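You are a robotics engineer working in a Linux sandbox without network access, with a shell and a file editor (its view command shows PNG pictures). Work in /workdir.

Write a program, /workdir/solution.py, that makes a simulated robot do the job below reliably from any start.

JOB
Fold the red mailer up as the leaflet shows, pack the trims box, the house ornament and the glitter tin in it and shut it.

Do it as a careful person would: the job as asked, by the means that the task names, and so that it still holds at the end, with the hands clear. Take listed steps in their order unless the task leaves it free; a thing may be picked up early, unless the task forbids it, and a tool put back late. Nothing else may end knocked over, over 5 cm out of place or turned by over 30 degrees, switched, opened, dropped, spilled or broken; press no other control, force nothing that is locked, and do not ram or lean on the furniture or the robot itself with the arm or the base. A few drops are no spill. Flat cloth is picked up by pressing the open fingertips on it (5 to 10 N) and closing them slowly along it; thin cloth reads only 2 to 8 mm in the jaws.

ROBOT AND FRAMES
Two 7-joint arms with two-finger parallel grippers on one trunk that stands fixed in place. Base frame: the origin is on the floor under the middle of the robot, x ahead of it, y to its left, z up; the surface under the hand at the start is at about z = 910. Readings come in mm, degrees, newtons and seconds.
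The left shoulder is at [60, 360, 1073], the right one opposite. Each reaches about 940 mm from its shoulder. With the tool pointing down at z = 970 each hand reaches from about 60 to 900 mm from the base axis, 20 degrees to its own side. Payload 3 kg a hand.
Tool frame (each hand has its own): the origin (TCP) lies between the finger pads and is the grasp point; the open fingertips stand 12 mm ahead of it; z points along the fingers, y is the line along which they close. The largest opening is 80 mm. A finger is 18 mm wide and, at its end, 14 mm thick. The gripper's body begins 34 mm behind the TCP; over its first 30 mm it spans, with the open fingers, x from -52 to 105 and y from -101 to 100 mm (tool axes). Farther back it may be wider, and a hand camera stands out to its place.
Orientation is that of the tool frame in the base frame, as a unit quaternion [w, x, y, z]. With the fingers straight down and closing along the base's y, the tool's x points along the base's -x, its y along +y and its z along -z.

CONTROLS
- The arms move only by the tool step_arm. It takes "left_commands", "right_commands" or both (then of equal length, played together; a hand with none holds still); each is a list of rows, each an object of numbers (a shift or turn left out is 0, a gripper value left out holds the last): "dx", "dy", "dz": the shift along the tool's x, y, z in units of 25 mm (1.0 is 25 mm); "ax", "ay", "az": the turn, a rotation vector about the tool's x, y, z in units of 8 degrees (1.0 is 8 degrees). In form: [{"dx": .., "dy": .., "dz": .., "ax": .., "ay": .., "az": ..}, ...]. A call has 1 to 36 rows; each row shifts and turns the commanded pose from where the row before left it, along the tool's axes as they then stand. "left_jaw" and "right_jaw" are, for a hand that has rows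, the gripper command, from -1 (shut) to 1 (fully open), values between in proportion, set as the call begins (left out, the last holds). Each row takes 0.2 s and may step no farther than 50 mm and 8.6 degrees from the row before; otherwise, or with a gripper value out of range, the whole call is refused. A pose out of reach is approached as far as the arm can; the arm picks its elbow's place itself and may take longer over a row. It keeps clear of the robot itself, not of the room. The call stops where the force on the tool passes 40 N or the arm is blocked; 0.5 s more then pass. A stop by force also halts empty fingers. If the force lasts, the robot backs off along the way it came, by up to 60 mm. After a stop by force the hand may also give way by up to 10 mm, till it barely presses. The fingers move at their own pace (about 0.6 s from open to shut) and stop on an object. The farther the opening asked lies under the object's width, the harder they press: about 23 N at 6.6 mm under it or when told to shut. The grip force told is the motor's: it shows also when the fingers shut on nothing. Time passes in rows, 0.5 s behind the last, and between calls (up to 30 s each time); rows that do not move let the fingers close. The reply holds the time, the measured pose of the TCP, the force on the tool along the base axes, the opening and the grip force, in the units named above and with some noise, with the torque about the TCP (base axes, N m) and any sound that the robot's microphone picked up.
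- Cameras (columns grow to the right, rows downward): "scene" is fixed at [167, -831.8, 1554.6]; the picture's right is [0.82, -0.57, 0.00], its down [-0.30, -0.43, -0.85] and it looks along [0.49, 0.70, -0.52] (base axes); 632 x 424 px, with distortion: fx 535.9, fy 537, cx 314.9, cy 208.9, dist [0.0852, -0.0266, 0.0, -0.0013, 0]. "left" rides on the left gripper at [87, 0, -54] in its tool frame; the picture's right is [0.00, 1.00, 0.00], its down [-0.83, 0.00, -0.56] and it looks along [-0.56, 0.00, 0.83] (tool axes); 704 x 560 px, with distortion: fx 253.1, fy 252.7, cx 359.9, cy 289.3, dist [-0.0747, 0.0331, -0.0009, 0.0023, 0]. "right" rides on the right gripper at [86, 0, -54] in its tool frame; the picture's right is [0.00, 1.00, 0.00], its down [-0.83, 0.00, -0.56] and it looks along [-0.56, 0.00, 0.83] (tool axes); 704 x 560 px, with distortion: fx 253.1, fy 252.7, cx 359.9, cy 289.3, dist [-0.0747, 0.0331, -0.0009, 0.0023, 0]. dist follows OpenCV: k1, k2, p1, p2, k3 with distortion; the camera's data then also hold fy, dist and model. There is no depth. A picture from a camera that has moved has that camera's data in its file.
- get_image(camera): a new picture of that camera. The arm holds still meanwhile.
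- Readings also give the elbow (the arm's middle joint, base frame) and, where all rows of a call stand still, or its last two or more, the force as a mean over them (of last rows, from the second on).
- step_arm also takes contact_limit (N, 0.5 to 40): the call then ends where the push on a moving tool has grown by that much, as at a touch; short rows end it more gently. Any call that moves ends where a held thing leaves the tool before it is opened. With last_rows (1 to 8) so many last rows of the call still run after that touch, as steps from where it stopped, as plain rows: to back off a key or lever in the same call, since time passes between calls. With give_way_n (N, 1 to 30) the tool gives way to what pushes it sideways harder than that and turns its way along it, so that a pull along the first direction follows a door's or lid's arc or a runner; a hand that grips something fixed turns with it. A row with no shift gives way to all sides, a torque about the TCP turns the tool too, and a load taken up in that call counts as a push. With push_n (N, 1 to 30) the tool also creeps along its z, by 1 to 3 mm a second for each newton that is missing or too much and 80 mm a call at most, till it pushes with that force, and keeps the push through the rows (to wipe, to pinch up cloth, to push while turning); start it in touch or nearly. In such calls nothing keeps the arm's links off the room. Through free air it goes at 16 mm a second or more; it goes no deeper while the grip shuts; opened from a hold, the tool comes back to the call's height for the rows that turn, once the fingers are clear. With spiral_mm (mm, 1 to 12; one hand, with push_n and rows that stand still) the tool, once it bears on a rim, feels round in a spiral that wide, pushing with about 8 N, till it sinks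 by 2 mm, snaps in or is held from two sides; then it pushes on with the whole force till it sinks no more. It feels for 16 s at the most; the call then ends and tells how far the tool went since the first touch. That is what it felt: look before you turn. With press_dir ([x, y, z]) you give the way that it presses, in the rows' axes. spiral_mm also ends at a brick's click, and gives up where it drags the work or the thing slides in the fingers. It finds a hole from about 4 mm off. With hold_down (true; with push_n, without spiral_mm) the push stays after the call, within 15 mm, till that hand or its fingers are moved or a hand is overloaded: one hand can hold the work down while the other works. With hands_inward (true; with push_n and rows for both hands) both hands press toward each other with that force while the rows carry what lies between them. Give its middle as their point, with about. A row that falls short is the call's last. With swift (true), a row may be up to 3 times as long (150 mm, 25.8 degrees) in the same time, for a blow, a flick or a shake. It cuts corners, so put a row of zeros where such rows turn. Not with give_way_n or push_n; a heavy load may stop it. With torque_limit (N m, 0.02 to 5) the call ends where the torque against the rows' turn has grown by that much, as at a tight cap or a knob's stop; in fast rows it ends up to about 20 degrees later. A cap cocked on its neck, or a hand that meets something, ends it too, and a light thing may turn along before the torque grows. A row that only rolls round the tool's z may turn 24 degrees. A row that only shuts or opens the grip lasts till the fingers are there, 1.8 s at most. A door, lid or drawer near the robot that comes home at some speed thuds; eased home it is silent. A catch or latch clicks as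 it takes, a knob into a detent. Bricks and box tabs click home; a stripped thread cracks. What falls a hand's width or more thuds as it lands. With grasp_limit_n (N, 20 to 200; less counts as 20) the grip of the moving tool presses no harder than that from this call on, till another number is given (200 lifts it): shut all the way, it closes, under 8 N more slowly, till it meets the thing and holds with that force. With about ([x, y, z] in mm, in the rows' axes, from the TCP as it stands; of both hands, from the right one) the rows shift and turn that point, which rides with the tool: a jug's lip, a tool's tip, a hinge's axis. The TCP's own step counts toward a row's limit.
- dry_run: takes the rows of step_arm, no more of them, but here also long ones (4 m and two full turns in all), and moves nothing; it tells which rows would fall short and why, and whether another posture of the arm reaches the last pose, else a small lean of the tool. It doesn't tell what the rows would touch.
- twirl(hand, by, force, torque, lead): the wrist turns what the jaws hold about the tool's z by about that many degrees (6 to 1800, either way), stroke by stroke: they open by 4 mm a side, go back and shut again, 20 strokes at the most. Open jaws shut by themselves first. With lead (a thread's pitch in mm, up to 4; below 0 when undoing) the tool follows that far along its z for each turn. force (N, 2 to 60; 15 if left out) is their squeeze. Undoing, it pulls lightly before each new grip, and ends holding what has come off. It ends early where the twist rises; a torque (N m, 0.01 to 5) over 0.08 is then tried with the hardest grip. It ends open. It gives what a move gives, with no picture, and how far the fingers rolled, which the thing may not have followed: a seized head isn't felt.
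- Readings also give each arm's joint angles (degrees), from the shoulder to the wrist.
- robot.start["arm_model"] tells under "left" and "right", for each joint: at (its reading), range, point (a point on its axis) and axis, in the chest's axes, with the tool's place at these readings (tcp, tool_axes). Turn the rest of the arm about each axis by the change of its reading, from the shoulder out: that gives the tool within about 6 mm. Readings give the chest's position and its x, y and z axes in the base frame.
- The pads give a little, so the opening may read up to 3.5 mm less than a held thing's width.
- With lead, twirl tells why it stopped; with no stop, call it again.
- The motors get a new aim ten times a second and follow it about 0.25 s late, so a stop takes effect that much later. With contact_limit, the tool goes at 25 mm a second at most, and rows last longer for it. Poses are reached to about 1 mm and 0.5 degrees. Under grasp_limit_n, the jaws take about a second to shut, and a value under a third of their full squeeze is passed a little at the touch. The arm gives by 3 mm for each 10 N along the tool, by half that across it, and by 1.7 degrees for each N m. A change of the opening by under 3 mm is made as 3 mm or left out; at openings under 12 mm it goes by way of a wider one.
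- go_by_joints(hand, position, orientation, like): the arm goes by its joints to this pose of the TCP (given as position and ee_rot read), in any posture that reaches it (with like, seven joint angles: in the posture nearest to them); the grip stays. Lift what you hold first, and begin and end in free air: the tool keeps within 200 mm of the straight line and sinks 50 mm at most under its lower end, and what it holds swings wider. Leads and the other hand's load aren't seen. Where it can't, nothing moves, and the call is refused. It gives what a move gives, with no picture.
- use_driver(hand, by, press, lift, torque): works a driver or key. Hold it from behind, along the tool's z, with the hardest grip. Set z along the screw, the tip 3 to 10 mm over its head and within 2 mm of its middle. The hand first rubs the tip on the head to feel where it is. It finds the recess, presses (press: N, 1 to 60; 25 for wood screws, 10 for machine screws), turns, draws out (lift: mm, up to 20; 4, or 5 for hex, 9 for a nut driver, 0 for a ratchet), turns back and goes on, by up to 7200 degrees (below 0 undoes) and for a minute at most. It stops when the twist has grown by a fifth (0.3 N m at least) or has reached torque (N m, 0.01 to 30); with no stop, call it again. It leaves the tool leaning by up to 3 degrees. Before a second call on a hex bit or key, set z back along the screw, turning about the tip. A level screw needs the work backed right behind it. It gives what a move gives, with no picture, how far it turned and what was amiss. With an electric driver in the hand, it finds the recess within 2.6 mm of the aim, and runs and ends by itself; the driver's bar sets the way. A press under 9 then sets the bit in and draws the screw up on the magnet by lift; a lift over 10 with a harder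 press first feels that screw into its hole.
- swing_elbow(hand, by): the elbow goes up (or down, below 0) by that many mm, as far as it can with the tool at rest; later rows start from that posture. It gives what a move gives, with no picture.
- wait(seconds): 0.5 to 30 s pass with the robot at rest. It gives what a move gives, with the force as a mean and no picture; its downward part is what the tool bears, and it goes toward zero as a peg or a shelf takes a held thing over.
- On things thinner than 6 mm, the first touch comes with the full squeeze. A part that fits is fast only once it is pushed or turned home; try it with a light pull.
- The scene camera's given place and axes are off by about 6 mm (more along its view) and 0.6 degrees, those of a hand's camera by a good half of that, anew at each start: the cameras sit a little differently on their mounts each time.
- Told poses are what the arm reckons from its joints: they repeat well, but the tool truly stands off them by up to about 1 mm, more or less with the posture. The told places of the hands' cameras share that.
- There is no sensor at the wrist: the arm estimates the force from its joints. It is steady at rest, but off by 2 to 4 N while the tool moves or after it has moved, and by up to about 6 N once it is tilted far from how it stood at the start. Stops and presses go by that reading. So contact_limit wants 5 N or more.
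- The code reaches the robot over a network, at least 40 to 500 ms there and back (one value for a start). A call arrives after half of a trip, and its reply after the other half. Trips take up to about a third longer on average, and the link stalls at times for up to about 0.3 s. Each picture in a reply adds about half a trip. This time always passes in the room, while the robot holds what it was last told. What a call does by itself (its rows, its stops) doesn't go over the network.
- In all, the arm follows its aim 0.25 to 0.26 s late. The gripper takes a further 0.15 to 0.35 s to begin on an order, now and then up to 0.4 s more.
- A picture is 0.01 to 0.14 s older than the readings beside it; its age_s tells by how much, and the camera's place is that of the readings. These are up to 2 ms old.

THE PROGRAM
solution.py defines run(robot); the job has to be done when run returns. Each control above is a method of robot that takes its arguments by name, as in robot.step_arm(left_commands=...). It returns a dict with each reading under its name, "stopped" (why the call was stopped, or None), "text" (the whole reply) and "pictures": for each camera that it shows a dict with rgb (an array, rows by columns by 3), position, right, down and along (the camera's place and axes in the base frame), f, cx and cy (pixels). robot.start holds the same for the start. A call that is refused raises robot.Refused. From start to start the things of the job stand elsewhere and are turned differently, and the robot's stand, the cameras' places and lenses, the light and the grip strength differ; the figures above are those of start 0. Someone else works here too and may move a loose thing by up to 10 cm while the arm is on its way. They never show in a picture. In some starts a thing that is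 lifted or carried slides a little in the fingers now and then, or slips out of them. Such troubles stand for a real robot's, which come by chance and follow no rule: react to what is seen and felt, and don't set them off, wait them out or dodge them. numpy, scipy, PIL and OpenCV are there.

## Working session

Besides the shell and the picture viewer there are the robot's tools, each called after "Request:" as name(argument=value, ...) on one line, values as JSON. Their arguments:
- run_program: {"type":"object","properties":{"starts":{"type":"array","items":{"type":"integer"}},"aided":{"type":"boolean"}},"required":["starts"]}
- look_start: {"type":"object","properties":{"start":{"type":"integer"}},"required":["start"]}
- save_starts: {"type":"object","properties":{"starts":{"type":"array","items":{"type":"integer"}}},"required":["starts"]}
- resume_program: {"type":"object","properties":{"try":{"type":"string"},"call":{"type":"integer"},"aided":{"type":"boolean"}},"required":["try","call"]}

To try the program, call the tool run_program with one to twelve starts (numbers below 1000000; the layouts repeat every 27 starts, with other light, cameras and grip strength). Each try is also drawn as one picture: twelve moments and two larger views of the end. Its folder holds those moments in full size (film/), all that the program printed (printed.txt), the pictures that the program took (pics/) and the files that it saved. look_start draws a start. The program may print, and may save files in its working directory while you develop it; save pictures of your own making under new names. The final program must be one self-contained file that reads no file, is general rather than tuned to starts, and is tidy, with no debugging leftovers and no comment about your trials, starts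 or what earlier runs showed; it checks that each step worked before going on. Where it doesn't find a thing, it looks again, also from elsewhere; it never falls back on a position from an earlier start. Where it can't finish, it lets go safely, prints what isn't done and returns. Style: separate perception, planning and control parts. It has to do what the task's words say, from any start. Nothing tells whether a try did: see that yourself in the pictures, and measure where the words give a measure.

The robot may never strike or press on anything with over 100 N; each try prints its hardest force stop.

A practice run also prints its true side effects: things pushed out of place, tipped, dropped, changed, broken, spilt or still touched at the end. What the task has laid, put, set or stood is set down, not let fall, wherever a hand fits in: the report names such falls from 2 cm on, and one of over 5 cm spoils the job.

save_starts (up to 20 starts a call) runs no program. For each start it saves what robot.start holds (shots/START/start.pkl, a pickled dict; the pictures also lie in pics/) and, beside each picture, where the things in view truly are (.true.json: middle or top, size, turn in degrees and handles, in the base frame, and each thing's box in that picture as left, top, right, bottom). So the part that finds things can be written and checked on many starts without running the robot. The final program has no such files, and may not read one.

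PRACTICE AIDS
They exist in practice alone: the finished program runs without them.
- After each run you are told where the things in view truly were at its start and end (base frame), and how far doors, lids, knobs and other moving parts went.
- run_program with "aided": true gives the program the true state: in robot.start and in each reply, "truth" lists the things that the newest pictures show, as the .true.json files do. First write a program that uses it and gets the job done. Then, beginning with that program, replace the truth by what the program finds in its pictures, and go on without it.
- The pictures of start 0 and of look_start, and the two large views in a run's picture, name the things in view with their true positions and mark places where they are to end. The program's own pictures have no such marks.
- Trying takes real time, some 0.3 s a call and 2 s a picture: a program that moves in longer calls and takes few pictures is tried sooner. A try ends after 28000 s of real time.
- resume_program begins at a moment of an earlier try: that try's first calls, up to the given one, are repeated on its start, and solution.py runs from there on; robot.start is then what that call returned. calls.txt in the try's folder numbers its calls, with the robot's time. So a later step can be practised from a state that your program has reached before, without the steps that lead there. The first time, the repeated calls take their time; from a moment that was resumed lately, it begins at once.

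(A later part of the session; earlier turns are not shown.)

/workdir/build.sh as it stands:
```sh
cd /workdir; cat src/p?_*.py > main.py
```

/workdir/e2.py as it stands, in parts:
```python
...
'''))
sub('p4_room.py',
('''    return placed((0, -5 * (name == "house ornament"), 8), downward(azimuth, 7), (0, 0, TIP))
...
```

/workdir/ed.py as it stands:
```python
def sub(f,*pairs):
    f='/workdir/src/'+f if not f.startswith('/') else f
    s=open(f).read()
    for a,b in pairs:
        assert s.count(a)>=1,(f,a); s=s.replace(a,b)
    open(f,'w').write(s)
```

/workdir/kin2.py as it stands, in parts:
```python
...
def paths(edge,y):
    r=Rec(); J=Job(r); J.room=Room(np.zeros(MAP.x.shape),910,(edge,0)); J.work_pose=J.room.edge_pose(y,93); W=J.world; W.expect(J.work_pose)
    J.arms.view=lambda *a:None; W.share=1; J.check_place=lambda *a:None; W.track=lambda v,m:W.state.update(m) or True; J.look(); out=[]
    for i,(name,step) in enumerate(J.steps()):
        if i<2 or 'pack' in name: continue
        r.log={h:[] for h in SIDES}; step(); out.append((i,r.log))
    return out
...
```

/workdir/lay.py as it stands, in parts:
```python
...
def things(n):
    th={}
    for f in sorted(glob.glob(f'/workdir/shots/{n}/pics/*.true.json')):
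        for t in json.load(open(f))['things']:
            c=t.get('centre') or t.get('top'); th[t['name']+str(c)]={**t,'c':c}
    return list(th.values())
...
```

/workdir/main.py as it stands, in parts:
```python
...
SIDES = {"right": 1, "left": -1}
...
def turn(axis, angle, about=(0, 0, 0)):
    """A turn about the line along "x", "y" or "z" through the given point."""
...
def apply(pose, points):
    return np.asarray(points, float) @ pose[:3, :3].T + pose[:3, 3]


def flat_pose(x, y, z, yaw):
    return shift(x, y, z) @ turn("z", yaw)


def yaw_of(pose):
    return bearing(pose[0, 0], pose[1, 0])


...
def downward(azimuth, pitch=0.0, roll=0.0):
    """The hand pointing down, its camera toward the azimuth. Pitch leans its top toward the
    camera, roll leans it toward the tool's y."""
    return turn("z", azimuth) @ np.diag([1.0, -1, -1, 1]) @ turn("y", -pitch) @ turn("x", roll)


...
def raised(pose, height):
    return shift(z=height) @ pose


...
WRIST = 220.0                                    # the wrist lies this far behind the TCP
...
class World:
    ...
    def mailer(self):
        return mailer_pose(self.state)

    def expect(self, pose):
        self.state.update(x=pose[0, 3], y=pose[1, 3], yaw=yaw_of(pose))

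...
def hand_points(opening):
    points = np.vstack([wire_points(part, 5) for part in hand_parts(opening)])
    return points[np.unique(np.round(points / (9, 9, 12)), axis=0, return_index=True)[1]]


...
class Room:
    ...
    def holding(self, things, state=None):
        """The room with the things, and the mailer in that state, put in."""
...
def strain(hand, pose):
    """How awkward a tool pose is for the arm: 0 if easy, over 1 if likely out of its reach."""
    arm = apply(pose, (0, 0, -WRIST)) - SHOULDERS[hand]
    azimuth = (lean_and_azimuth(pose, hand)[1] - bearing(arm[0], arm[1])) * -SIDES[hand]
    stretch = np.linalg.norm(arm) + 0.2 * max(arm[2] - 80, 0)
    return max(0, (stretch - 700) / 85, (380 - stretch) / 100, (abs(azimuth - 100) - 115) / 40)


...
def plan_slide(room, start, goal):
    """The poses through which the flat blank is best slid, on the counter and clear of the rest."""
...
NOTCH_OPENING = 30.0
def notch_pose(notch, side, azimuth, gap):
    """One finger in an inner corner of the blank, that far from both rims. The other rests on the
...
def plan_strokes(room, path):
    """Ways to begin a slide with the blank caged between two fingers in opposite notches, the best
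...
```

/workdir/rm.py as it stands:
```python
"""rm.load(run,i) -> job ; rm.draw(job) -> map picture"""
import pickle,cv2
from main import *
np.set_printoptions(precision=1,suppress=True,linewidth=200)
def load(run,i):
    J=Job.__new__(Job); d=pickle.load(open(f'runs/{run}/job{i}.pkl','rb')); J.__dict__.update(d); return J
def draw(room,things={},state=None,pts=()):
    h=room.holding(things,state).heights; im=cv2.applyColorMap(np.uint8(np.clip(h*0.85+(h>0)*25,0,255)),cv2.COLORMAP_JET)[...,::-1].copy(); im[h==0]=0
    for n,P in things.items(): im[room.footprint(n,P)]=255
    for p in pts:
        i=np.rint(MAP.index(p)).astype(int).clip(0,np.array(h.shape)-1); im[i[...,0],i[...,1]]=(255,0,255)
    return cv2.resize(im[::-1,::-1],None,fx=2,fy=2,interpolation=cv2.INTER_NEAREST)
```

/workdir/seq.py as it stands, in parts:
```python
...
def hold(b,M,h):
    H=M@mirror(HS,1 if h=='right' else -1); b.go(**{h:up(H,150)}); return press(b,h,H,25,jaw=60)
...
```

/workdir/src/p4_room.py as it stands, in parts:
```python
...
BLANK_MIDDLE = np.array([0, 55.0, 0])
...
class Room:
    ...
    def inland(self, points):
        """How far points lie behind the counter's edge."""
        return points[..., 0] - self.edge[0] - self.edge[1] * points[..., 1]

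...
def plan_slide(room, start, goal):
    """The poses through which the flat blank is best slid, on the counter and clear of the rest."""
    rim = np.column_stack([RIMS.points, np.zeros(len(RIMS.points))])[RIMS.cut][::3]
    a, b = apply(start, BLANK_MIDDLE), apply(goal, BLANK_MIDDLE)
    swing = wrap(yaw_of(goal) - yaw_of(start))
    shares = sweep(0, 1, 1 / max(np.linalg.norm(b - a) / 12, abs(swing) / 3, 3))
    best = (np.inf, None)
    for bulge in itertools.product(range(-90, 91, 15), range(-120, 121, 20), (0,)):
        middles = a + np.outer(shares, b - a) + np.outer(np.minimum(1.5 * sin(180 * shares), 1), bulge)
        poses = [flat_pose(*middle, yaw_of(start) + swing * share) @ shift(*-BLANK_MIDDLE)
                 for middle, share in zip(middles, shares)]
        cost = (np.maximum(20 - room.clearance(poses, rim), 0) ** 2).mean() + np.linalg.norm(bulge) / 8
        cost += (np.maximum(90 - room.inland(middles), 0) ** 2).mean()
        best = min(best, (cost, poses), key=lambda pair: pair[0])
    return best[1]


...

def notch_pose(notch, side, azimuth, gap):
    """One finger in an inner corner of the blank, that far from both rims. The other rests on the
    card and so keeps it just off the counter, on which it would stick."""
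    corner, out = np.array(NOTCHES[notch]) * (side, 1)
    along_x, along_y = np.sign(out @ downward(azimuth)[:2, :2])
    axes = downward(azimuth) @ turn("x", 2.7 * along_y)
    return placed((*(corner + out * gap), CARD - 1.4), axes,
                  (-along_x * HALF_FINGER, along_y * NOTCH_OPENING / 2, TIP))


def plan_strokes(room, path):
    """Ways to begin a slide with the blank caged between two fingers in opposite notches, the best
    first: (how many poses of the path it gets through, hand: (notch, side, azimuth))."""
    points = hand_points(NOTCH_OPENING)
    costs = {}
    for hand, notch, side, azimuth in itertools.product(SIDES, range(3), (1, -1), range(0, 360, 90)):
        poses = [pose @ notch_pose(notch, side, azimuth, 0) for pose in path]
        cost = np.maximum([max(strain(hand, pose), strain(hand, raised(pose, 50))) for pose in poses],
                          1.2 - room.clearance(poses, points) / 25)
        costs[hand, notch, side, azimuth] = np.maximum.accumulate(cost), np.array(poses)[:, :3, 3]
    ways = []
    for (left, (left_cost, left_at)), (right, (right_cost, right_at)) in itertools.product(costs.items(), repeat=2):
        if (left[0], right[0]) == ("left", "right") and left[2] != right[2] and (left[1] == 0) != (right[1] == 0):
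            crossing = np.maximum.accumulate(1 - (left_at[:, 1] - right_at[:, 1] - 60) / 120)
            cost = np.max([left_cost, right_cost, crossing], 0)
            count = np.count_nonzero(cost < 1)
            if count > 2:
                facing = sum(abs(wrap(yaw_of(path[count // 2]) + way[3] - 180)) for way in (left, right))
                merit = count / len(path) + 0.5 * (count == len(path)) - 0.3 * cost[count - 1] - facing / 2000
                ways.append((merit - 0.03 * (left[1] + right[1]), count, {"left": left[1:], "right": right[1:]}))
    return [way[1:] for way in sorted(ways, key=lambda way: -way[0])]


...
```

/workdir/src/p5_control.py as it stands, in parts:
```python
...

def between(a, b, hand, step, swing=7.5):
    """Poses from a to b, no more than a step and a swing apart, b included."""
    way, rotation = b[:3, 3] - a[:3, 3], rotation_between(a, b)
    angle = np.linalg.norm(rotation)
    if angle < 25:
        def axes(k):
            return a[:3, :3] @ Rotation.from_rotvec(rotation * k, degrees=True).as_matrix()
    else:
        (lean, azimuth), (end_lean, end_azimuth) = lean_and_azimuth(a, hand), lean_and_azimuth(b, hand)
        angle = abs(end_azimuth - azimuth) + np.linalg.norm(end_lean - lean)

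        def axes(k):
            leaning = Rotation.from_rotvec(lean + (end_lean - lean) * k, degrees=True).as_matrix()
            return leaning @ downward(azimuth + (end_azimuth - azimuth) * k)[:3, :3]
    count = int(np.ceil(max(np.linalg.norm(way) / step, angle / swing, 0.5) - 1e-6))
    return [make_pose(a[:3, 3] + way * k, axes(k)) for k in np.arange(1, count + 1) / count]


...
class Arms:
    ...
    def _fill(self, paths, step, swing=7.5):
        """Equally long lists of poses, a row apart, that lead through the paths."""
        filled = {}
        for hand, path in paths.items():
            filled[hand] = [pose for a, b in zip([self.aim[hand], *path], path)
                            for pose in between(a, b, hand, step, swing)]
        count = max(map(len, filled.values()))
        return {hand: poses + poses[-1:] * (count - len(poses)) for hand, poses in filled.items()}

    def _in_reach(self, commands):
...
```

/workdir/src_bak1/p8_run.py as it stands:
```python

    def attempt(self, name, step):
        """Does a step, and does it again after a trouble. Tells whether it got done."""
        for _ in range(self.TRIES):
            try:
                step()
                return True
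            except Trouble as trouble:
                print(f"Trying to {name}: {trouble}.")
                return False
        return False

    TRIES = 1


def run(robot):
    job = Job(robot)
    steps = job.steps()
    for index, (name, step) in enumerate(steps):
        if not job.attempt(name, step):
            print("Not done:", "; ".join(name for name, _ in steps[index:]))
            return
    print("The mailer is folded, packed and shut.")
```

```bash
cd /workdir && python - <<'EOF'
from ed import sub
sub('p5_control.py',('''def between(a, b, hand, step, swing=7.5):
    """Poses from a to b, no more than a step and a swing apart, b included."""''','''def between(a, b, hand, step, swing=7.5, least=1):
    """Poses from a to b, no more than a step and a swing apart, b included."""'''),
('max(np.linalg.norm(way) / step, angle / swing, 0.5) - 1e-6','max(np.linalg.norm(way) / step, angle / swing, least) - 1e-6'),
('''        """Equally long lists of poses, a row apart, that lead through the paths."""
        filled = {}
        for hand, path in paths.items():
            filled[hand] = [pose for a, b in zip([self.aim[hand], *path], path)
                            for pose in between(a, b, hand, step, swing)]
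        count = max(map(len, filled.values()))
        return {hand: poses + poses[-1:] * (count - len(poses)) for hand, poses in filled.items()}
''','''        """Lists of poses, a row apart, that lead the hands through their paths in step."""
        filled = {hand: [self.aim[hand]] for hand in paths}
        for index in range(max(map(len, paths.values()))):
            legs = {hand: (filled[hand][-1], path[min(index, len(path) - 1)], hand, step, swing)
                    for hand, path in paths.items()}
            count = max(len(between(*leg)) for leg in legs.values())
            for hand, leg in legs.items():
                filled[hand] += between(*leg, count)
        return {hand: poses[1:] for hand, poses in filled.items()}
'''))
EOF
bash build.sh; python - <<'EOF'
from rm import *
J=load('096_start15',1); W=J.world; print(J.work_pose[:2,3],J.room.edge)
W.things['glitter tin']=flat_pose(755,-182,910,0)
room=J.room.holding(W.things)
for st in ((728,101,65),(675,64,-16)):
    W.expect(flat_pose(st[0],st[1],910,st[2]))
    path=plan_slide(J.room,W.mailer,J.work_pose); print(len(path),[np.r_[p[:2,3],yaw_of(p)].round() for p in path[::6]])
    print(plan_strokes(room,path)[:3])
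points = hand_points(NOTCH_OPENING)
for hand in SIDES:
  for notch,side in itertools.product(range(3),(1,-1)):
    print(hand,notch,side,(W.mailer@notch_pose(notch,side,0,0))[:2,3].round(),[[round(max(strain(hand,p@notch_pose(notch,side,a,0)),strain(hand,raised(p@notch_pose(notch,side,a,0),50))),1) for p in (path[0],path[4],path[-1])] for a in range(0,360,90)])
EOF
```

```text
[649.4 155. ] (np.float64(556.3731270576629), np.float64(5.551115123125783e-17))
53 [array([728., 101.,  65.]), array([721.,  80.,  47.]), array([711.,  63.,  29.]), array([698.,  61.,  11.]), array([684.,  64.,  -7.]), array([671.,  72., -24.]), array([659.,  85., -42.]), array([652., 105., -60.]), array([649., 134., -78.])]
[(np.int64(28), {'left': (2, 1, 90), 'right': (0, -1, 180)}), (np.int64(28), {'left': (2, 1, 90), 'right': (0, -1, 270)}), (np.int64(28), {'left': (2, 1, 90), 'right': (0, -1, 0)})]
26 [array([675.,  64., -16.]), array([663.,  80., -34.]), array([654., 101., -52.]), array([649., 125., -69.]), array([649., 151., -87.])]
[]
right 0 1 [811. -18.] [[np.float64(1.6), np.float64(1.2), 0], [np.float64(2.4), np.float64(1.0), 0], [np.float64(1.6), np.float64(1.2), np.float64(2.2)], [np.float64(1.4), np.float64(1.0), np.float64(0.0)]]
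right 0 -1 [516.  67.] [[0, 0, np.float64(2.1)], [np.float64(2.8), np.float64(0.1), np.float64(1.8)], [np.float64(0.6), np.float64(1.0), np.float64(2.7)], [0, 0, np.float64(1.8)]]
right 1 1 [834.  61.] [[np.float64(2.4), np.float64(2.2), np.float64(0.6)], [np.float64(2.5), np.float64(2.2), np.float64(0.8)], [np.float64(2.4), np.float64(2.2), np.float64(2.1)], [np.float64(2.4), np.float64(2.2), np.float64(0.8)]]
right 1 -1 [539. 146.] [[np.float64(0.3), np.float64(0.7), np.float64(2.8)], [np.float64(2.9), np.float64(0.9), np.float64(2.8)], [np.float64(0.7), np.float64(1.0), np.float64(2.8)], [np.float64(0.5), np.float64(0.9), np.float64(2.8)]]
right 2 1 [820. 237.] [[np.float64(3.4), np.float64(3.5), np.float64(2.7)], [np.float64(3.5), np.float64(3.6), np.float64(2.9)], [np.float64(3.4), np.float64(3.5), np.float64(2.7)], [np.float64(3.5), np.float64(3.6), np.float64(2.9)]]
right 2 -1 [644. 288.] [[np.float64(2.3), np.float64(2.7), np.float64(3.8)], [np.float64(3.0), np.float64(2.9), np.float64(3.8)], [np.float64(2.3), np.float64(2.7), np.float64(3.8)], [np.float64(2.5), np.float64(2.9), np.float64(3.8)]]
left 0 1 [811. -18.] [[np.float64(1.9), np.float64(1.7), np.float64(2.2)], [np.float64(1.8), np.float64(1.5), 0], [np.float64(1.9), np.float64(1.7), 0], [np.float64(1.8), np.float64(1.5), 0]]
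left 0 -1 [516.  67.] [[0, 0, np.float64(1.5)], [0, 0, 0], [0, 0, 0], [np.float64(1.8), np.float64(1.5), 0]]
left 1 1 [834.  61.] [[np.float64(1.7), np.float64(1.7), np.float64(2.1)], [np.float64(1.5), np.float64(1.6), np.float64(0.7)], [np.float64(1.7), np.float64(1.7), np.float64(0.6)], [np.float64(1.5), np.float64(1.6), np.float64(0.7)]]
left 1 -1 [539. 146.] [[0, 0, np.float64(1.5)], [0, 0, 0], [0, 0, 0], [np.float64(1.5), np.float64(1.1), 0]]
left 2 1 [820. 237.] [[np.float64(1.0), np.float64(1.4), np.float64(2.1)], [np.float64(0.9), np.float64(1.3), np.float64(2.2)], [np.float64(1.0), np.float64(1.4), np.float64(2.1)], [np.float64(1.2), np.float64(1.3), np.float64(2.2)]]
left 2 -1 [644. 288.] [[0, np.float64(0.2), np.float64(1.6)], [0, 0, np.float64(1.7)], [0, 0, np.float64(1.5)], [np.float64(1.1), np.float64(0.8), np.float64(1.7)]]
```

```bash
cd /workdir && python - <<'EOF'
from ed import sub
sub('p4_room.py',('''def notch_pose(notch, side, azimuth, gap):
    """One finger in an inner corner of the blank, that far from both rims. The other rests on the
    card and so keeps it just off the counter, on which it would stick."""''','''def notch_pose(notch, side, azimuth, lean, gap):
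    """One finger in an inner corner of the blank, that far from both rims and leaning over the card.
    The other rests on the card and so keeps it just off the counter, on which it would stick."""'''),
('axes = downward(azimuth) @ turn("x", 2.7 * along_y)','axes = downward(azimuth, -lean * along_x, 2.7 * along_y)'),
('''    for hand, notch, side, azimuth in itertools.product(SIDES, range(3), (1, -1), range(0, 360, 90)):
        poses = [pose @ notch_pose(notch, side, azimuth, 0) for pose in path]
''','''    for hand, *hold in itertools.product(SIDES, range(3), (1, -1), range(0, 360, 90), (0, 20)):
        poses = np.array(path) @ notch_pose(*hold, 0)
'''),
('''        costs[hand, notch, side, azimuth] = np.maximum.accumulate(cost), np.array(poses)[:, :3, 3]
    ways = []
    for (left, (left_cost, left_at)), (right, (right_cost, right_at)) in itertools.product(costs.items(), repeat=2):
        if (left[0], right[0]) == ("left", "right") and left[2] != right[2] and (left[1] == 0) != (right[1] == 0):
            crossing = np.maximum.accumulate(1 - (left_at[:, 1] - right_at[:, 1] - 60) / 120)
''','''        wrists = poses[:, 1] @ (0, 0, -WRIST / 2, 1)
        options[hand].append((hold, np.maximum.accumulate(cost), wrists))
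    ways = []
    for (left, left_cost, left_y), (right, right_cost, right_y) in itertools.product(options["left"], options["right"]):
        if left[1] != right[1] and (left[0] == 0) != (right[0] == 0):
            crossing = np.maximum.accumulate(1 - (left_y - right_y - 60) / 120)
'''),
('    costs = {}\n','    options = {hand: [] for hand in SIDES}\n'),
('+ way[3] - 180)','+ hold[2] - 180)'),('for way in (left, right))','for hold in (left, right))'),
('''ways.append((merit - 0.03 * (left[1] + right[1]), count, {"left": left[1:], "right": right[1:]}))''',
 '''merit -= 0.03 * (left[0] + right[0]) + (left[3] + right[3]) / 130
                ways.append((merit, count, {"left": left, "right": right}))'''),
('hand: (notch, side, azimuth))','hand: (notch, side, azimuth, lean))'),
('''        cost += (np.maximum(90 - room.inland(middles), 0) ** 2).mean()
''','''        cost += (np.maximum(85 - room.inland(middles), 0) ** 2 + np.maximum(middles[:, 0] - 640, 0) ** 2 / 60).mean()
'''))
EOF
bash build.sh; cat > t18.py <<'EOF'
from rm import *
import json,glob,time,sys
for run in sys.argv[1:]:
    J=load(run,1); W=J.world; t=time.time(); o=[]
    for k in range(6):
        path=plan_slide(J.room,W.mailer,J.work_pose); ways=plan_strokes(J.room,path)
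        if not ways: o.append('NONE'); break
        n,h=ways[0]; o.append('%d/%d %s %s inl %d'%(n,len(path),h['left'],h['right'],min(J.room.inland(apply(p,BLANK_MIDDLE)) for p in path[:n]))); W.expect(path[n-1])
        if n==len(path): break
    print(run,'%.1fs'%(time.time()-t),*o,sep=' | ')
EOF
python t18.py 096_start{15,6,22,24,3,16}
```

```text
096_start15 | 1.2s | 31/53 [2, 1, 180, 0] [0, -1, 180, 0] inl 82 | 23/23 [1, -1, 180, 0] [0, 1, 270, 0] inl 89
096_start6 | 1.0s | 43/43 [2, -1, 180, 0] [0, 1, 0, 20] inl 119
096_start22 | 0.5s | 32/32 [1, -1, 180, 0] [0, 1, 0, 20] inl 142
096_start24 | 1.5s | 28/44 [2, 1, 90, 0] [0, -1, 270, 0] inl 127 | 17/17 [1, -1, 180, 0] [0, 1, 270, 0] inl 130
096_start3 | 0.2s | 6/6 [0, -1, 270, 0] [1, 1, 270, 0] inl 143
096_start16 | 0.3s | 14/14 [1, -1, 180, 0] [0, 1, 270, 0] inl 148
```

```bash
cd /workdir; wc -l src/*.py; cat build.sh; cat dev.py; cat solution.py
```

```text
   217 src/p1_model.py
   283 src/p2_see.py
   172 src/p3_things.py
   104 src/p3_world.py
   168 src/p4_poses.py
   282 src/p4_room.py
   211 src/p5_control.py
   321 src/p6_job.py
   355 src/p7_fold.py
    22 src/p8_run.py
  2135 total
cd /workdir; cat src/p?_*.py > main.py
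"""dev wrapper: logs estimates against truth, saves the job at each step"""
import sys,pickle,traceback,glob,time
sys.path.insert(0,'/workdir')
import main; from main import *
np.set_printoptions(precision=1,suppress=True,linewidth=200)
F=[]
def log(*a):
    if not F: F.append(open('log.txt','w'))
    print(*a,file=F[0],flush=True)
def where():
    f=[x for x in traceback.extract_stack() if x.filename.endswith('main.py') and x.name not in('move','go','go_both','<listcomp>','set_jaws','attempt')]
    return '>'.join(x.name for x in f[-2:])+':%d'%f[-1].lineno if f else ''
short=lambda n:''.join(w[0] for w in n.split())
class Proxy:
    def __init__(s,r,n=0): s.r=r; s.n=n; s.Refused=r.Refused; s.start=r.start; s.tr={}; s.raw=[(c,p,{k:v for k,v in r.start.items() if k!='pictures'}) for c,p in r.start.get('pictures',{}).items()]; s.last=r.start; s.all=[]; s.note(r.start)
    def note(s,x):
        for t in x.get('truth') or []:
            o=s.tr.get(t['name'])
            if o and t['name'] in (*THINGS,'red mailer') and np.linalg.norm(np.subtract(t['centre'],o['centre']))>12: log('  .#%d MOVED'%s.n,t['name'],np.round([*o['centre'],o['yaw']]).astype(int),'->',np.round([*t['centre'],t['yaw'],t.get('tilt',0)]).astype(int),'since',o['n'])
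            s.tr[t['name']]={**t,'n':s.n}; s.all.append(t)
    def dry_run(s,**k):
        x=s.r.dry_run(**k); s.n+=1
        if not x['text'].startswith('every row'): log('  #%d DRY'%s.n,where(),x['text'][:230].replace('\n',' '))
        return x
    def get_image(s,**k):
        x=s.r.get_image(**k); s.n+=1; s.note(x)
        s.vlog(k['camera'],x)
        if s.raw is not None: s.raw.append((k['camera'],x['pictures'][k['camera']],{a:b for a,b in s.last.items() if a!='pictures'}))
        return x
    def vlog(s,c,x):
        with open('views.pkl','ab') as f: pickle.dump((s.n,c,{a:b for a,b in x['pictures'][c].items() if a!='rgb'},{a:b for a,b in s.last.items() if a not in('pictures','text','truth')},dict(s.job.world.state),dict(s.job.world.things),x.get('truth')),f)
    def step_arm(s,**k):
        x=s.last=s.r.step_arm(**k); s.n+=1; s.note(x); H=[h for h in SIDES if h+'_commands' in k]
        ang=' '.join(short(t['name'][11:])+'=%d'%t['now'] for t in x.get('truth') or [] if 'now' in t and 'mailer' in t['name'] and abs(t['now'])>1.5 and abs(t['now']-89.5)>2)
        for t in x.get('truth') or []:
            for h in H:
                if t['name'] in THINGS and 40<x[h+'_gripper_width']<56:
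                    P=make_pose(x[h+'_position'],Rotation.from_quat(np.roll(x[h+'_ee_rot'],-1)).as_matrix()); q=apply(inverse(P),t['centre'])
                    if np.linalg.norm(q)<50: ang+=' HELD%s tilt %d'%(q,t.get('tilt',0))
        heard=[l for l in x['text'].splitlines() if l.startswith('heard')]
        log('  .#%d t=%.0f'%(s.n,x['t']),where(),*['%s p%s F%s w%.1f'%(h[0],np.round(x[h+'_position']).astype(int),np.round(x[h+'_force']).astype(int),x[h+'_gripper_width']) for h in H],ang,'|',*[str(np.round(x[h+'_joint angles']).astype(int)) for h in H])
        if x['stopped'] or heard: log('  #%d'%s.n,where(),(x['stopped'] or '')[:110],*heard)
        return x
    def __getattr__(s,name):
        def f(**k): x=s.last=getattr(s.r,name)(**k); s.n+=1; s.note(x); log('  #%d'%s.n,name,where(),x['stopped'] or '',*[str(np.round(x[h+'_joint angles']).astype(int)) for h in SIDES]); return x
        return f
def start(robot,first=0,last=99,src=None,patch=None,at=None,call=None):
    job=Job(robot); n=0
    if src:
        d=pickle.load(open('/workdir/runs/%s/job%d.pkl'%(src,first if at is None else at),'rb')); n=d.pop('n'); job.__dict__.update(d); job.arms.reading=robot.start
        if call: n=call; job.arms.aim={h:job.arms.pose(h) for h in SIDES}
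    p=job.arms.robot=Proxy(robot,n); p.job=job; p.raw=None if src else p.raw; W=World
    def report(self,tag):
        st=self.state; m=p.tr.get('red mailer'); o=[]
        for name in CREASES:
            t=p.tr.get('red mailer '+{'front':'front wall','back':'back wall','tuck':'tuck flap'}.get(name,name.replace('outer','outer wall').replace('inner','inner wall').replace('top','wall top').replace('wing','lid wing')))
            if t and p.n-t['n']<4 and (abs(t['now']-st[name])>2.5 or abs(t['now'])>15 and abs(t['now']-90)>1.5): o.append('%s=%d%+.0f'%(short(name),t['now'],st[name]-t['now']))
            elif not t and abs(st[name])>15: o.append('%s~%d'%(short(name),st[name]))
        log(' #%d'%p.n,tag,'%.2f'%getattr(self,'share',0),np.round([st['x'],st['y'],st['yaw']]).astype(int),'err',np.array([st['x']-m['centre'][0],st['y']-m['centre'][1],wrap(st['yaw']-m['yaw'])]) if m else '',*o)
    def hook(cls,name,after):
        g=getattr(cls,name)
        def f(self,*a,**k): r=g(self,*a,**k); after(self,r,*a); return r
        setattr(cls,name,f)
    def thing(self,r,views,name):
        t=p.tr.get(name); P=self.things[name]
        log(' #%d'%p.n,name,r,np.round([*P[:2,3],yaw_of(P)]).astype(int),'err',(np.r_[P[:3,3]+[0,0,9]-t['centre'],wrap(yaw_of(P)-t['yaw'],180)],t['tilt']) if t else '', apply(inverse(self.mailer),t['centre']) if t else '')
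    hook(W,'track',lambda self,r,*a:report(self,where().split(':')[0])); hook(W,'calibrate',lambda self,r,*a:report(self,'calibrate')); hook(W,'track_thing',thing)
    hook(World,'locate',lambda self,r,*a:'check_place' in where() and log(' #%d check'%p.n,where(),'%.2f'%r[1],np.array([r[0][k]-self.state[k] for k in('x','y','yaw')])))
    gb=Arms.go_back
    def go_back(self): log('== TROUBLE #%d'%p.n,sys.exc_info()[1]); gb(self)
    Arms.go_back=go_back
    if patch: patch(job)
    for i,(name,step) in enumerate(job.steps()):
        if i<first: continue
        job.arms.robot=None; pickle.dump({**job.__dict__,'n':p.n},open('job%d.pkl'%i,'wb')); job.arms.robot=p
        if i>=last: break
        log('== %d %s call %d t=%.0f'%(i,name,p.n,job.arms.reading['t']))
        try: ok=job.attempt(name,step)
        except Exception: log(traceback.format_exc()); raise
        if i==0 and p.raw: pickle.dump((p.raw,p.all),open('survey.pkl','wb')); p.raw=None
        if not ok: log('== FAILED',name); return job
    log('== END call %d t=%.0f'%(p.n,job.arms.reading['t']))
    return job
import sys; sys.path.insert(0,'/workdir')
import dev
def run(robot): dev.start(robot)
```

```bash
cd /workdir; cat src/p7_fold.py src/p8_run.py
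```

```text
class Job(Layout):
    """The leaflet's steps and the packing. Each begins and ends with the hands at their lookouts."""

    TRIES = 5

    def begin(self):
        """Looks again after a setback, and brings the mailer back to where the hands work best."""
        if self.setbacks:
            self.look()
        off = inverse(self.work_pose) @ self.world.mailer
        if np.linalg.norm(off[:2, 3]) > 15 or abs(yaw_of(off)) > 9:
            hand = "right" if self.world.state["y"] < 130 else "left"
            pose = self.hold_front(hand, 30, 44)
            self.arms.move({hand: [self.work_pose @ mirrored(pose, SIDES[hand])]}, step=10)
            self.world.expect(self.work_pose)
            self.let_go(hand)
            self.look()

    def raise_front_wall(self):
        self.look()
        if self.world.state["front"] < 20 and self.setbacks:
            self.lay_out()
            self.look()
        if self.world.state["front"] < 78:
            self.lift_front_wall(0 if self.world.state["front"] < 60 else 40)
        self.require(["front"], 78, 95)
        self.work_pose = self.room.handy_pose(self.work_pose[1, 3])

    def lift_front_wall(self, first):
        """Lifts the wall, from that angle on, and creases it well past upright."""
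        start = shift(y=-30) @ front_lift(first, 5)
        self.arms.take_posture("right", ELBOW_OUT)
        self.approach("left", raised(BASE_HOLD, 70), jaw=OPEN)
        self.approach("right", raised(start, 100), start, jaw=OPEN)
        self.check_place("left")
        self.hold_down("left", BASE_HOLD)
        self.go("right", front_lift(first, 5), step=8)
        self.go("right", *[front_lift(a) for a in (*range(0, 30, 3), *range(30, 141, 5)) if a >= first])
        angle = self.crease("right", "front", front_lift, FRONT_FINGER, range(146, 176, 3), 148)
        self.go("right", *[front_lift(a, 3) for a in range(angle - 5, 70, -5)])
        self.arms.forget("right")
        self.go("right", shift(60, 0, 80) @ self.here("right"))
        self.arms.ease_off("left", 80)
        self.look({"front": 84, "right front ear": -5, "left front ear": -5})

    def raise_back_wall(self):
        self.begin()
        if self.world.state["back"] < 76:
            self.crease_back_wall(self.world.state["back"])
        self.require(["back"], 76, 95)

    def crease_back_wall(self, angle):
        """Raises the wall from that angle, by the lid, and creases it well past upright."""
        if angle < 40:
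            self.lift_by_wing(max(angle, 0))
            self.hold_down("right", MIDDLE_HOLD)
            self.go("left", *[folded(("back", a)) @ wing_pinch(10) for a in (*range(58, 77, 3), *range(73, 54, -3))])
            self.arms.ease_off("right", 90)
            self.go("right", raised(FLAP_HOLD, 70), raised(FLAP_HOLD, 50))
            self.arms.forget("right")
            angle = 55
        else:
            self.approach("right", raised(FLAP_HOLD, 70), jaw=60)
            self.approach("left", shift(x=70) @ lid_lever(angle - 6), lid_lever(angle - 6), jaw=OPEN)
        self.hold_down("right", FLAP_HOLD)
        self.go("left", lid_lever(angle), jaw=OPEN, step=12)
        self.go("left", *map(lid_lever, sweep(angle + 3, 143, 4)))
        self.arms.ease_off("right", 120)
        way = [shift(110, 0, 65) @ back_press(125), raised(back_press(125), 30)]
        self.go("right", *way, back_press(122), jaw=0, settle=True)
        self.go("right", *map(back_press, range(126, 151, 3)))
        angle = self.crease("right", "back", back_press, FRONT_PAD, sweep(153, 168, 2.5), 148.5)
        self.go("right", *map(back_press, np.arange(angle - 4, 122, -4)), *way[::-1], shift(90, 0, 35) @ way[0])
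        self.arms.forget("right")
        self.go("left", *map(lid_lever, range(140, 73, -6)))
        self.go("left", shift(x=70) @ self.here("left"), settle=True)
        self.look({"back": 83, "lid": 0, "right back ear": -8, "left back ear": -8})

    def lift_by_wing(self, back):
        """Rolls the blank up by its front wall so that the left hand can pinch a wing, and lays it
        down again with the lid raised. back: the back wall's angle so far."""
        def wing(roll, pitch, fold, *pinch):
            return tipped(roll, -END_U, pitch) @ folded(("back", max(fold, back))) @ wing_pinch(*pinch)

        def over_base(pitch):
            return shift(*apply(tipped(0, 1, pitch), (30, -3, CARD)) - (30, -3, CARD)) @ MIDDLE_HOLD

        catch, shares = wing(26, -11, 0, 0, -47, -10, 165), sweep(0, 1, 1 / 15)[1:]
        self.approach("left", backed(catch, 70), jaw=OPEN)
        grip = self.hold_front("right", 30)
        self.go("right", *[tipped(26 * k, END_U, 5 * k) @ grip for k in sweep(0.1, 1, 0.1)])
        self.go("left", catch, step=10)
        self.go_both(right=[tipped(26 - 26 * k, END_U, 5 + 5 * k) @ grip for k in shares],
                     left=[wing(26 - 26 * k, 43 * k - 11, 10 * k, 10 * k, 47 * k - 47, 15 * k - 10, 165 + 18 * k)
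                           for k in shares])
        self.shut_on_card("left")
        self.let_go("right", 50, 70)
        self.go("right", raised(over_base(32), 60), raised(over_base(32), 2), jaw=60)
        self.go_both(right=[raised(over_base(32 - 32 * k), 1) for k in shares],
                     left=[wing(0, 32 - 32 * k, 10 + 46 * k, 10) for k in shares])

    def fold_ears(self, hand):
        self.begin()
        state, ears = self.world.state, {f"{hand} back ear": self.fold_back_ear, f"{hand} front ear": self.fold_front_ear}
        open_ears = [ear for ear in ears if state[ear] < 58]
        if open_ears:
            self.hold_front(OTHER[hand], 72, 53.5, 24)
            for ear in open_ears:
                ears[ear](hand, state[PANELS[ear][0]])
            self.let_go(OTHER[hand])
            self.look({**dict.fromkeys(open_ears, 70), "back": state["back"] - 2})
        self.require(ears, 58, 100)

    def fold_back_ear(self, hand, wall):
        def beside(skew, out, off):
            way = folded(("back", wall), ("back ear", 32))[:3, :3] @ (out, 0, off)
            return shift(*way) @ back_ear_pinch(32, wall, skew)

        self.approach(hand, raised(beside(25, 65, 8), 50), beside(25, 50, 8), jaw=OPEN)
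        self.go(hand, beside(25, 17, 8), beside(25, 15, -6), beside(38, 0, -6), step=10)
        self.go(hand, back_ear_pinch(32, wall), jaw=0)
        self.shut_on_card(hand)
        self.go(hand, *[back_ear_pinch(a, np.interp(a, (32, 50), (wall, 80))) for a in sweep(38, 90, 6)])
        self.go(hand, *[shift(x=-4) @ back_ear_pinch(90, 80)] * 3, jaw=14)
        pushing = back_ear_pinch(90, 80, 27)
        self.go(hand, shift(x=-8) @ pushing, shift(x=-36) @ pushing, step=5)
        way_out = ((-28, -9, 0), (-14, -15, 1), (4, -17, 2), (14, -17, 4), (14, -30, 50))
        self.go(hand, *[shift(*offset) @ pushing for offset in way_out], step=8)
        self.arms.forget(hand)

    def fold_front_ear(self, hand, wall):
        start, end = front_ear_pinch(22, wall), front_ear_pinch(122, wall)
        self.go(hand, shift(x=45) @ backed(start, 90), backed(start, 70), jaw=60, settle=True)
        self.go(hand, start, step=15)
        self.arms.set_jaws(hand, 5.5)
        self.go(hand, *[front_ear_pinch(a, wall) for a in sweep(27, 122, 5.3)])
        self.go(hand, *[end @ shift(y=7)] * 2, jaw=14)
        self.go(hand, *[end @ shift(y=10)] * 2)
        self.go(hand, *[front_ear_pinch(a, wall) for a in sweep(122, 76, 6.6)])
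        self.let_go(hand, 24)
        self.go(hand, shift(60, 0, 40) @ self.here(hand))

    def roll_first_side(self):
        """The right side, with both walls held upright so that their ears let the top down."""
        self.begin()
        if "right inner" in self.world.locked:
            return
        grip = self.hold_front("left", 45)
        self.raise_side("right", grip, END_U)
        self.go("left", folded(("front", 90 - self.world.state["front"])) @ grip, step=3)
        self.go("right", *map(side_roll, range(68, 153, 4)))
        self.let_go("left", 20)
        self.go("left", shift(40, 0, 170) @ self.here("left"), shift(30, -40, 70) @ lid_prop(90), jaw=0)
        self.go("left", raised(lid_prop(63), 50), lid_prop(63))
        self.go("left", lid_prop(91), step=10)
        self.lock_side("right")
        self.go("left", lid_prop(86), raised(lid_prop(86), 55), shift(120, -100, 55) @ lid_prop(86))
        self.look()

    def roll_second_side(self):
        """The left side, whose ears are pressed in further first, now that the walls are stiff."""
        self.begin()
        if "left inner" in self.world.locked:
            return
        grip = self.hold_front("right", 58)
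        for wall in ("back", "front"):
            near = shift(x=18) @ ear_press(wall, 70)
            clear = shift(25, -15 * (wall == "back"), 45) @ near
            if wall == "back":
                self.approach("left", clear, jaw=OPEN)
            self.go("left", clear, near, settle=True)
            self.go("left", *[ear_press(wall, a) for a in (*range(62, 163, 5), *range(155, 60, -8))], near, clear)
            self.arms.forget("left")
        self.raise_side("left", grip, 100)
        self.go("left", *map(side_roll, range(68, 153, 4)))
        self.let_go("right", 20)
        self.go("right", shift(120, 0, 40) @ self.here("right"))
        self.lock_side("left")
        self.look()

    def raise_side(self, hand, grip, pivot):
        """Rolls the mailer up for a finger to get under the side flap, which stays on the finger as
        the mailer is laid down again."""
        roll, shares = bearing(np.sqrt((pivot + 220) ** 2 - 140 ** 2), 140), sweep(0, 1, 1 / 15)[1:]
        under = side_catch(roll, -pivot, 0, 30)
        self.go(hand, make_pose(LOBBY, under), jaw=ROLL_OPENING)
        self.go(hand, shift(36, 0, 35) @ under, settle=True)
        self.go(OTHER[hand], *[tipped(roll * k, pivot) @ grip for k in sweep(0.1, 1, 0.1)])
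        self.go(hand, under, step=15)
        self.go_both(**{OTHER[hand]: [tipped(roll - roll * k, pivot) @ grip for k in shares],
                        hand: [side_catch(roll - roll * k, -pivot, 65 * k * (0.7 + 0.3 * k), 30 - 30 * k)
                               for k in shares]})

    def lock_side(self, hand):
        """Rolls the inner wall in, pinches it to the outer one and presses its tabs into the slots."""
        arms = self.arms
        self.go(hand, *map(side_roll, range(156, 237, 4)))
        for opening in (38, 28):
            self.go(hand, *[side_pinch(opening, 49, 18)] * 3, jaw=opening)
        self.go(hand, *[side_pinch(14, 46)] * 3, jaw=18)
        for _ in range(10):
            self.go(hand, *[side_pinch(11, 46)] * 4, jaw=7.5)
            if arms.opening(hand) < 10.5:
                break
            arms.set_jaws(hand, arms.opening(hand) + 5, rows=2)
        arms.clicks = 0
        for _ in range(5):
            self.go(hand, *[side_pinch(11, 42)] * 2, jaw=14)
            if arms.set_jaws(hand, 8.6) <= 9.9:
                self.press_wall(hand, 31, lambda: arms.clicks)
            if arms.clicks:
                break
        else:
            raise Trouble(f"the {hand} wall's tabs didn't click home")
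        arms.forget(hand)
        self.go(hand, *[side_pinch(11, 42)] * 2, jaw=16)
        self.press_wall(hand, 30, lambda: arms.force(hand)[2] > 24)
        self.let_go(hand)
        walls = [f"{hand} {name}" for name in ("outer", "top", "inner", "front ear", "back ear")]
        self.world.state.update(dict.fromkeys(walls, 89.5), front=88, back=89)
        self.world.locked.update(walls)

    def press_wall(self, hand, force, enough):
        """Presses on the side wall's top with the palm, with up to that force, till it is enough."""
        z = 34.0
        for _ in range(7):
            self.go(hand, *[side_pinch(11, z)] * 3)
            if enough():
                break
            z -= np.clip((force - self.arms.force(hand)[2]) / 2, -2, 6)
        self.go(hand, *[side_pinch(11, 41)] * 3)

    def pack(self, name):
        arms, world, side = self.arms, self.world, SLOTS[name]
        if self.setbacks:
            self.seek(name)
        self.begin()
        if self.is_packed(name):
            return
        hand, grasp = self.pick_up(name, plain=True)
        facing = turn("z", -90 - yaw_of(grasp))
        end = world.mailer @ slot_pose(name) @ facing @ grasp
        inward = -side * world.mailer[:3, 0]

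        def over(height, way):
            return shift(*inward * way) @ raised(end, height)

        self.carry(hand, name, grasp, over(84, 12))
        self.check_place(*SIDES)
        arms.move({hand: [over(12, 8), over(2, 0), end]}, step=12, carrying=True)
        width = arms.opening(hand)
        arms.move({hand: [end] * 4}, {hand: width + 7})
        world.things[name] = world.mailer @ shift(55.5 * side, 3, CARD) @ facing
        arms.forget(hand)
        if side:                                 # the inner finger nudges it out, to make room for the third
            arms.move({hand: [end, end, over(0, -1.5), over(0, -3), over(0, -3)]}, {hand: width - 1})
            arms.move({hand: [over(0, 1.5)] * 2}, {hand: width + 5})
        arms.move({hand: [over(25, 6), over(90, 12), over(90, 12)]}, step=15)
        arms.forget(hand)
        if not world.track_thing([arms.view(hand)], name) or not self.is_packed(name):
            raise Trouble(f"the {name} isn't seen in the box")
        world.packed[name] = inverse(world.mailer) @ world.things[name]
        self.look()

    def is_packed(self, name):
        u, v, _ = apply(inverse(self.world.mailer), self.world.things[name][:3, 3])
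        return abs(u) < OUTER_U - 20 and abs(v) < BACK_V - 15

    def fold_wings(self):
        self.work_pose = self.room.handy_pose(min(self.work_pose[1, 3], 100))
        self.begin()
        for hand in ("left", "right"):
            if self.world.state[f"{hand} wing"] < 86:
                self.fold_wing(hand)
        self.require(["left wing", "right wing"], 86, 105)

    def fold_wing(self, hand):
        self.hold_front(OTHER[hand], 42, 52)
        start = shift(y=12) @ wing_press(0)
        self.approach(hand, shift(50, -50, 60) @ start, shift(45, 0, 20) @ start, start, jaw=OPEN)
        self.go(hand, *map(wing_press, (*range(0, 100, 6), *range(102, 175, 4), *range(168, 70, -8))),
                shift(30, -20, 20) @ wing_press(72))
        self.arms.forget(hand)
        self.let_go(OTHER[hand], distance=110)
        self.look({f"{hand} wing": 91})

    def fold_tuck(self):
        if self.setbacks:
            self.look()
        state = self.world.state
        if state["lid"] < 86 and (state["tuck"] < 42 or state["lid"] > 24):
            self.crease_tuck(state["lid"], state["tuck"])
            self.require(["lid"], -10, 24)
        self.require(["tuck"], 42)

    def hold_left_wall(self):
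        self.approach("left", shift(90, 0, 90) @ TOP_HOLD, raised(TOP_HOLD, 20), jaw=70)
        self.check_place("left")
        self.hold_down("left", TOP_HOLD, 22)

    def leave_left_wall(self):
        self.arms.ease_off("left", 8)
        self.go("left", shift(70, 0, 30) @ self.here("left"))
        self.arms.forget("left")

    def crease_tuck(self, lid, angle):
        """Pinches the tuck flap, which stands at that angle, and folds it with the lid drawn back."""
        start, first = tuck_pinch(lid, angle), max(angle, 15 - lid)
        self.approach("right", shift(30, -40, 10) @ backed(start, 50), backed(start, 50), jaw=50)
        self.hold_left_wall()
        self.go("right", start, step=15)
        self.go("right", *[tuck_pinch(lid, first)] * 3, jaw=0)
        self.shut_on_card("right")
        self.go("right", *[tuck_pinch(lid - (lid + 11) * k, first + (102 - first) * k) for k in sweep(0, 1, 1 / 17)])
        rest = max(lid - 40, 0)
        self.go("right", *[tuck_pinch(rest - (rest + 11) * k, 54 + 48 * k) for k in sweep(7 / 8, 0, 1 / 8)])
        self.let_go("right", 30, 45)
        self.leave_left_wall()
        self.look({"lid": rest, "tuck": 50})

    def shut_lid(self):
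        self.fold_tuck()
        if self.world.state["lid"] < 86:
            self.lower_lid(self.world.state["lid"], self.world.state["tuck"])
        self.require(["lid"], 86)

    def lower_lid(self, lid, tuck):
        """Brings the lid down from that angle by its tuck flap, and presses it home."""
        path = [tuck_steer(angle, lid, tuck) for angle in (*sweep(lid - 2, 46, 2), *range(48, 72))]
        self.approach("right", shift(0, -70, 35) @ path[0], raised(path[0], 20), jaw=0)
        self.hold_left_wall()
        self.go("right", *path, step=10)
        self.go("right", shift(0, -14, 1) @ path[-1], step=2)
        self.arms.forget("right")
        self.go("right", shift(0, -60, 15) @ path[-1])
        self.leave_left_wall()
        self.go("right", shift(0, -80, 90) @ path[-1], raised(lid_press(55), 30), lid_press(55))
        self.go("right", *map(lid_press, (*range(58, 77, 3), *sweep(77, 93, 0.9))), *[lid_press(93)] * 10)
        self.go("right", raised(lid_press(93), 90), step=10)
        self.look({"lid": 91, "tuck": 88})

    def steps(self):
        return [("find the mailer and the things", self.survey),
                ("lay the blank out", self.lay_out),
                ("raise the front wall", self.raise_front_wall),
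                ("raise the back wall", self.raise_back_wall),
                *[(f"fold the {hand} ears in", partial(self.fold_ears, hand)) for hand in ("left", "right")],
                ("roll the right wall in", self.roll_first_side),
                ("roll the left wall in", self.roll_second_side),
                *[(f"pack the {name}", partial(self.pack, name)) for name in SLOTS],
                ("fold the lid's wings", self.fold_wings),
                ("fold the tuck flap", self.fold_tuck),
                ("shut the lid", self.shut_lid)]

    def attempt(self, name, step):
        """Does a step. After a trouble the hands go back to free air and the step begins anew, with
        a new look. Tells whether it got done."""
        for self.setbacks in range(self.TRIES):
            try:
                step()
                return True
            except Trouble as trouble:
                print(f"Trying to {name}: {trouble}.")
                self.arms.go_back()
        return False


def run(robot):
    job = Job(robot)
    steps = job.steps()
    for index, (name, step) in enumerate(steps):
        if not job.attempt(name, step):
            print("Not done:", "; ".join(name for name, _ in steps[index:]))
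            return
    print("The mailer is folded, packed and shut.")
```

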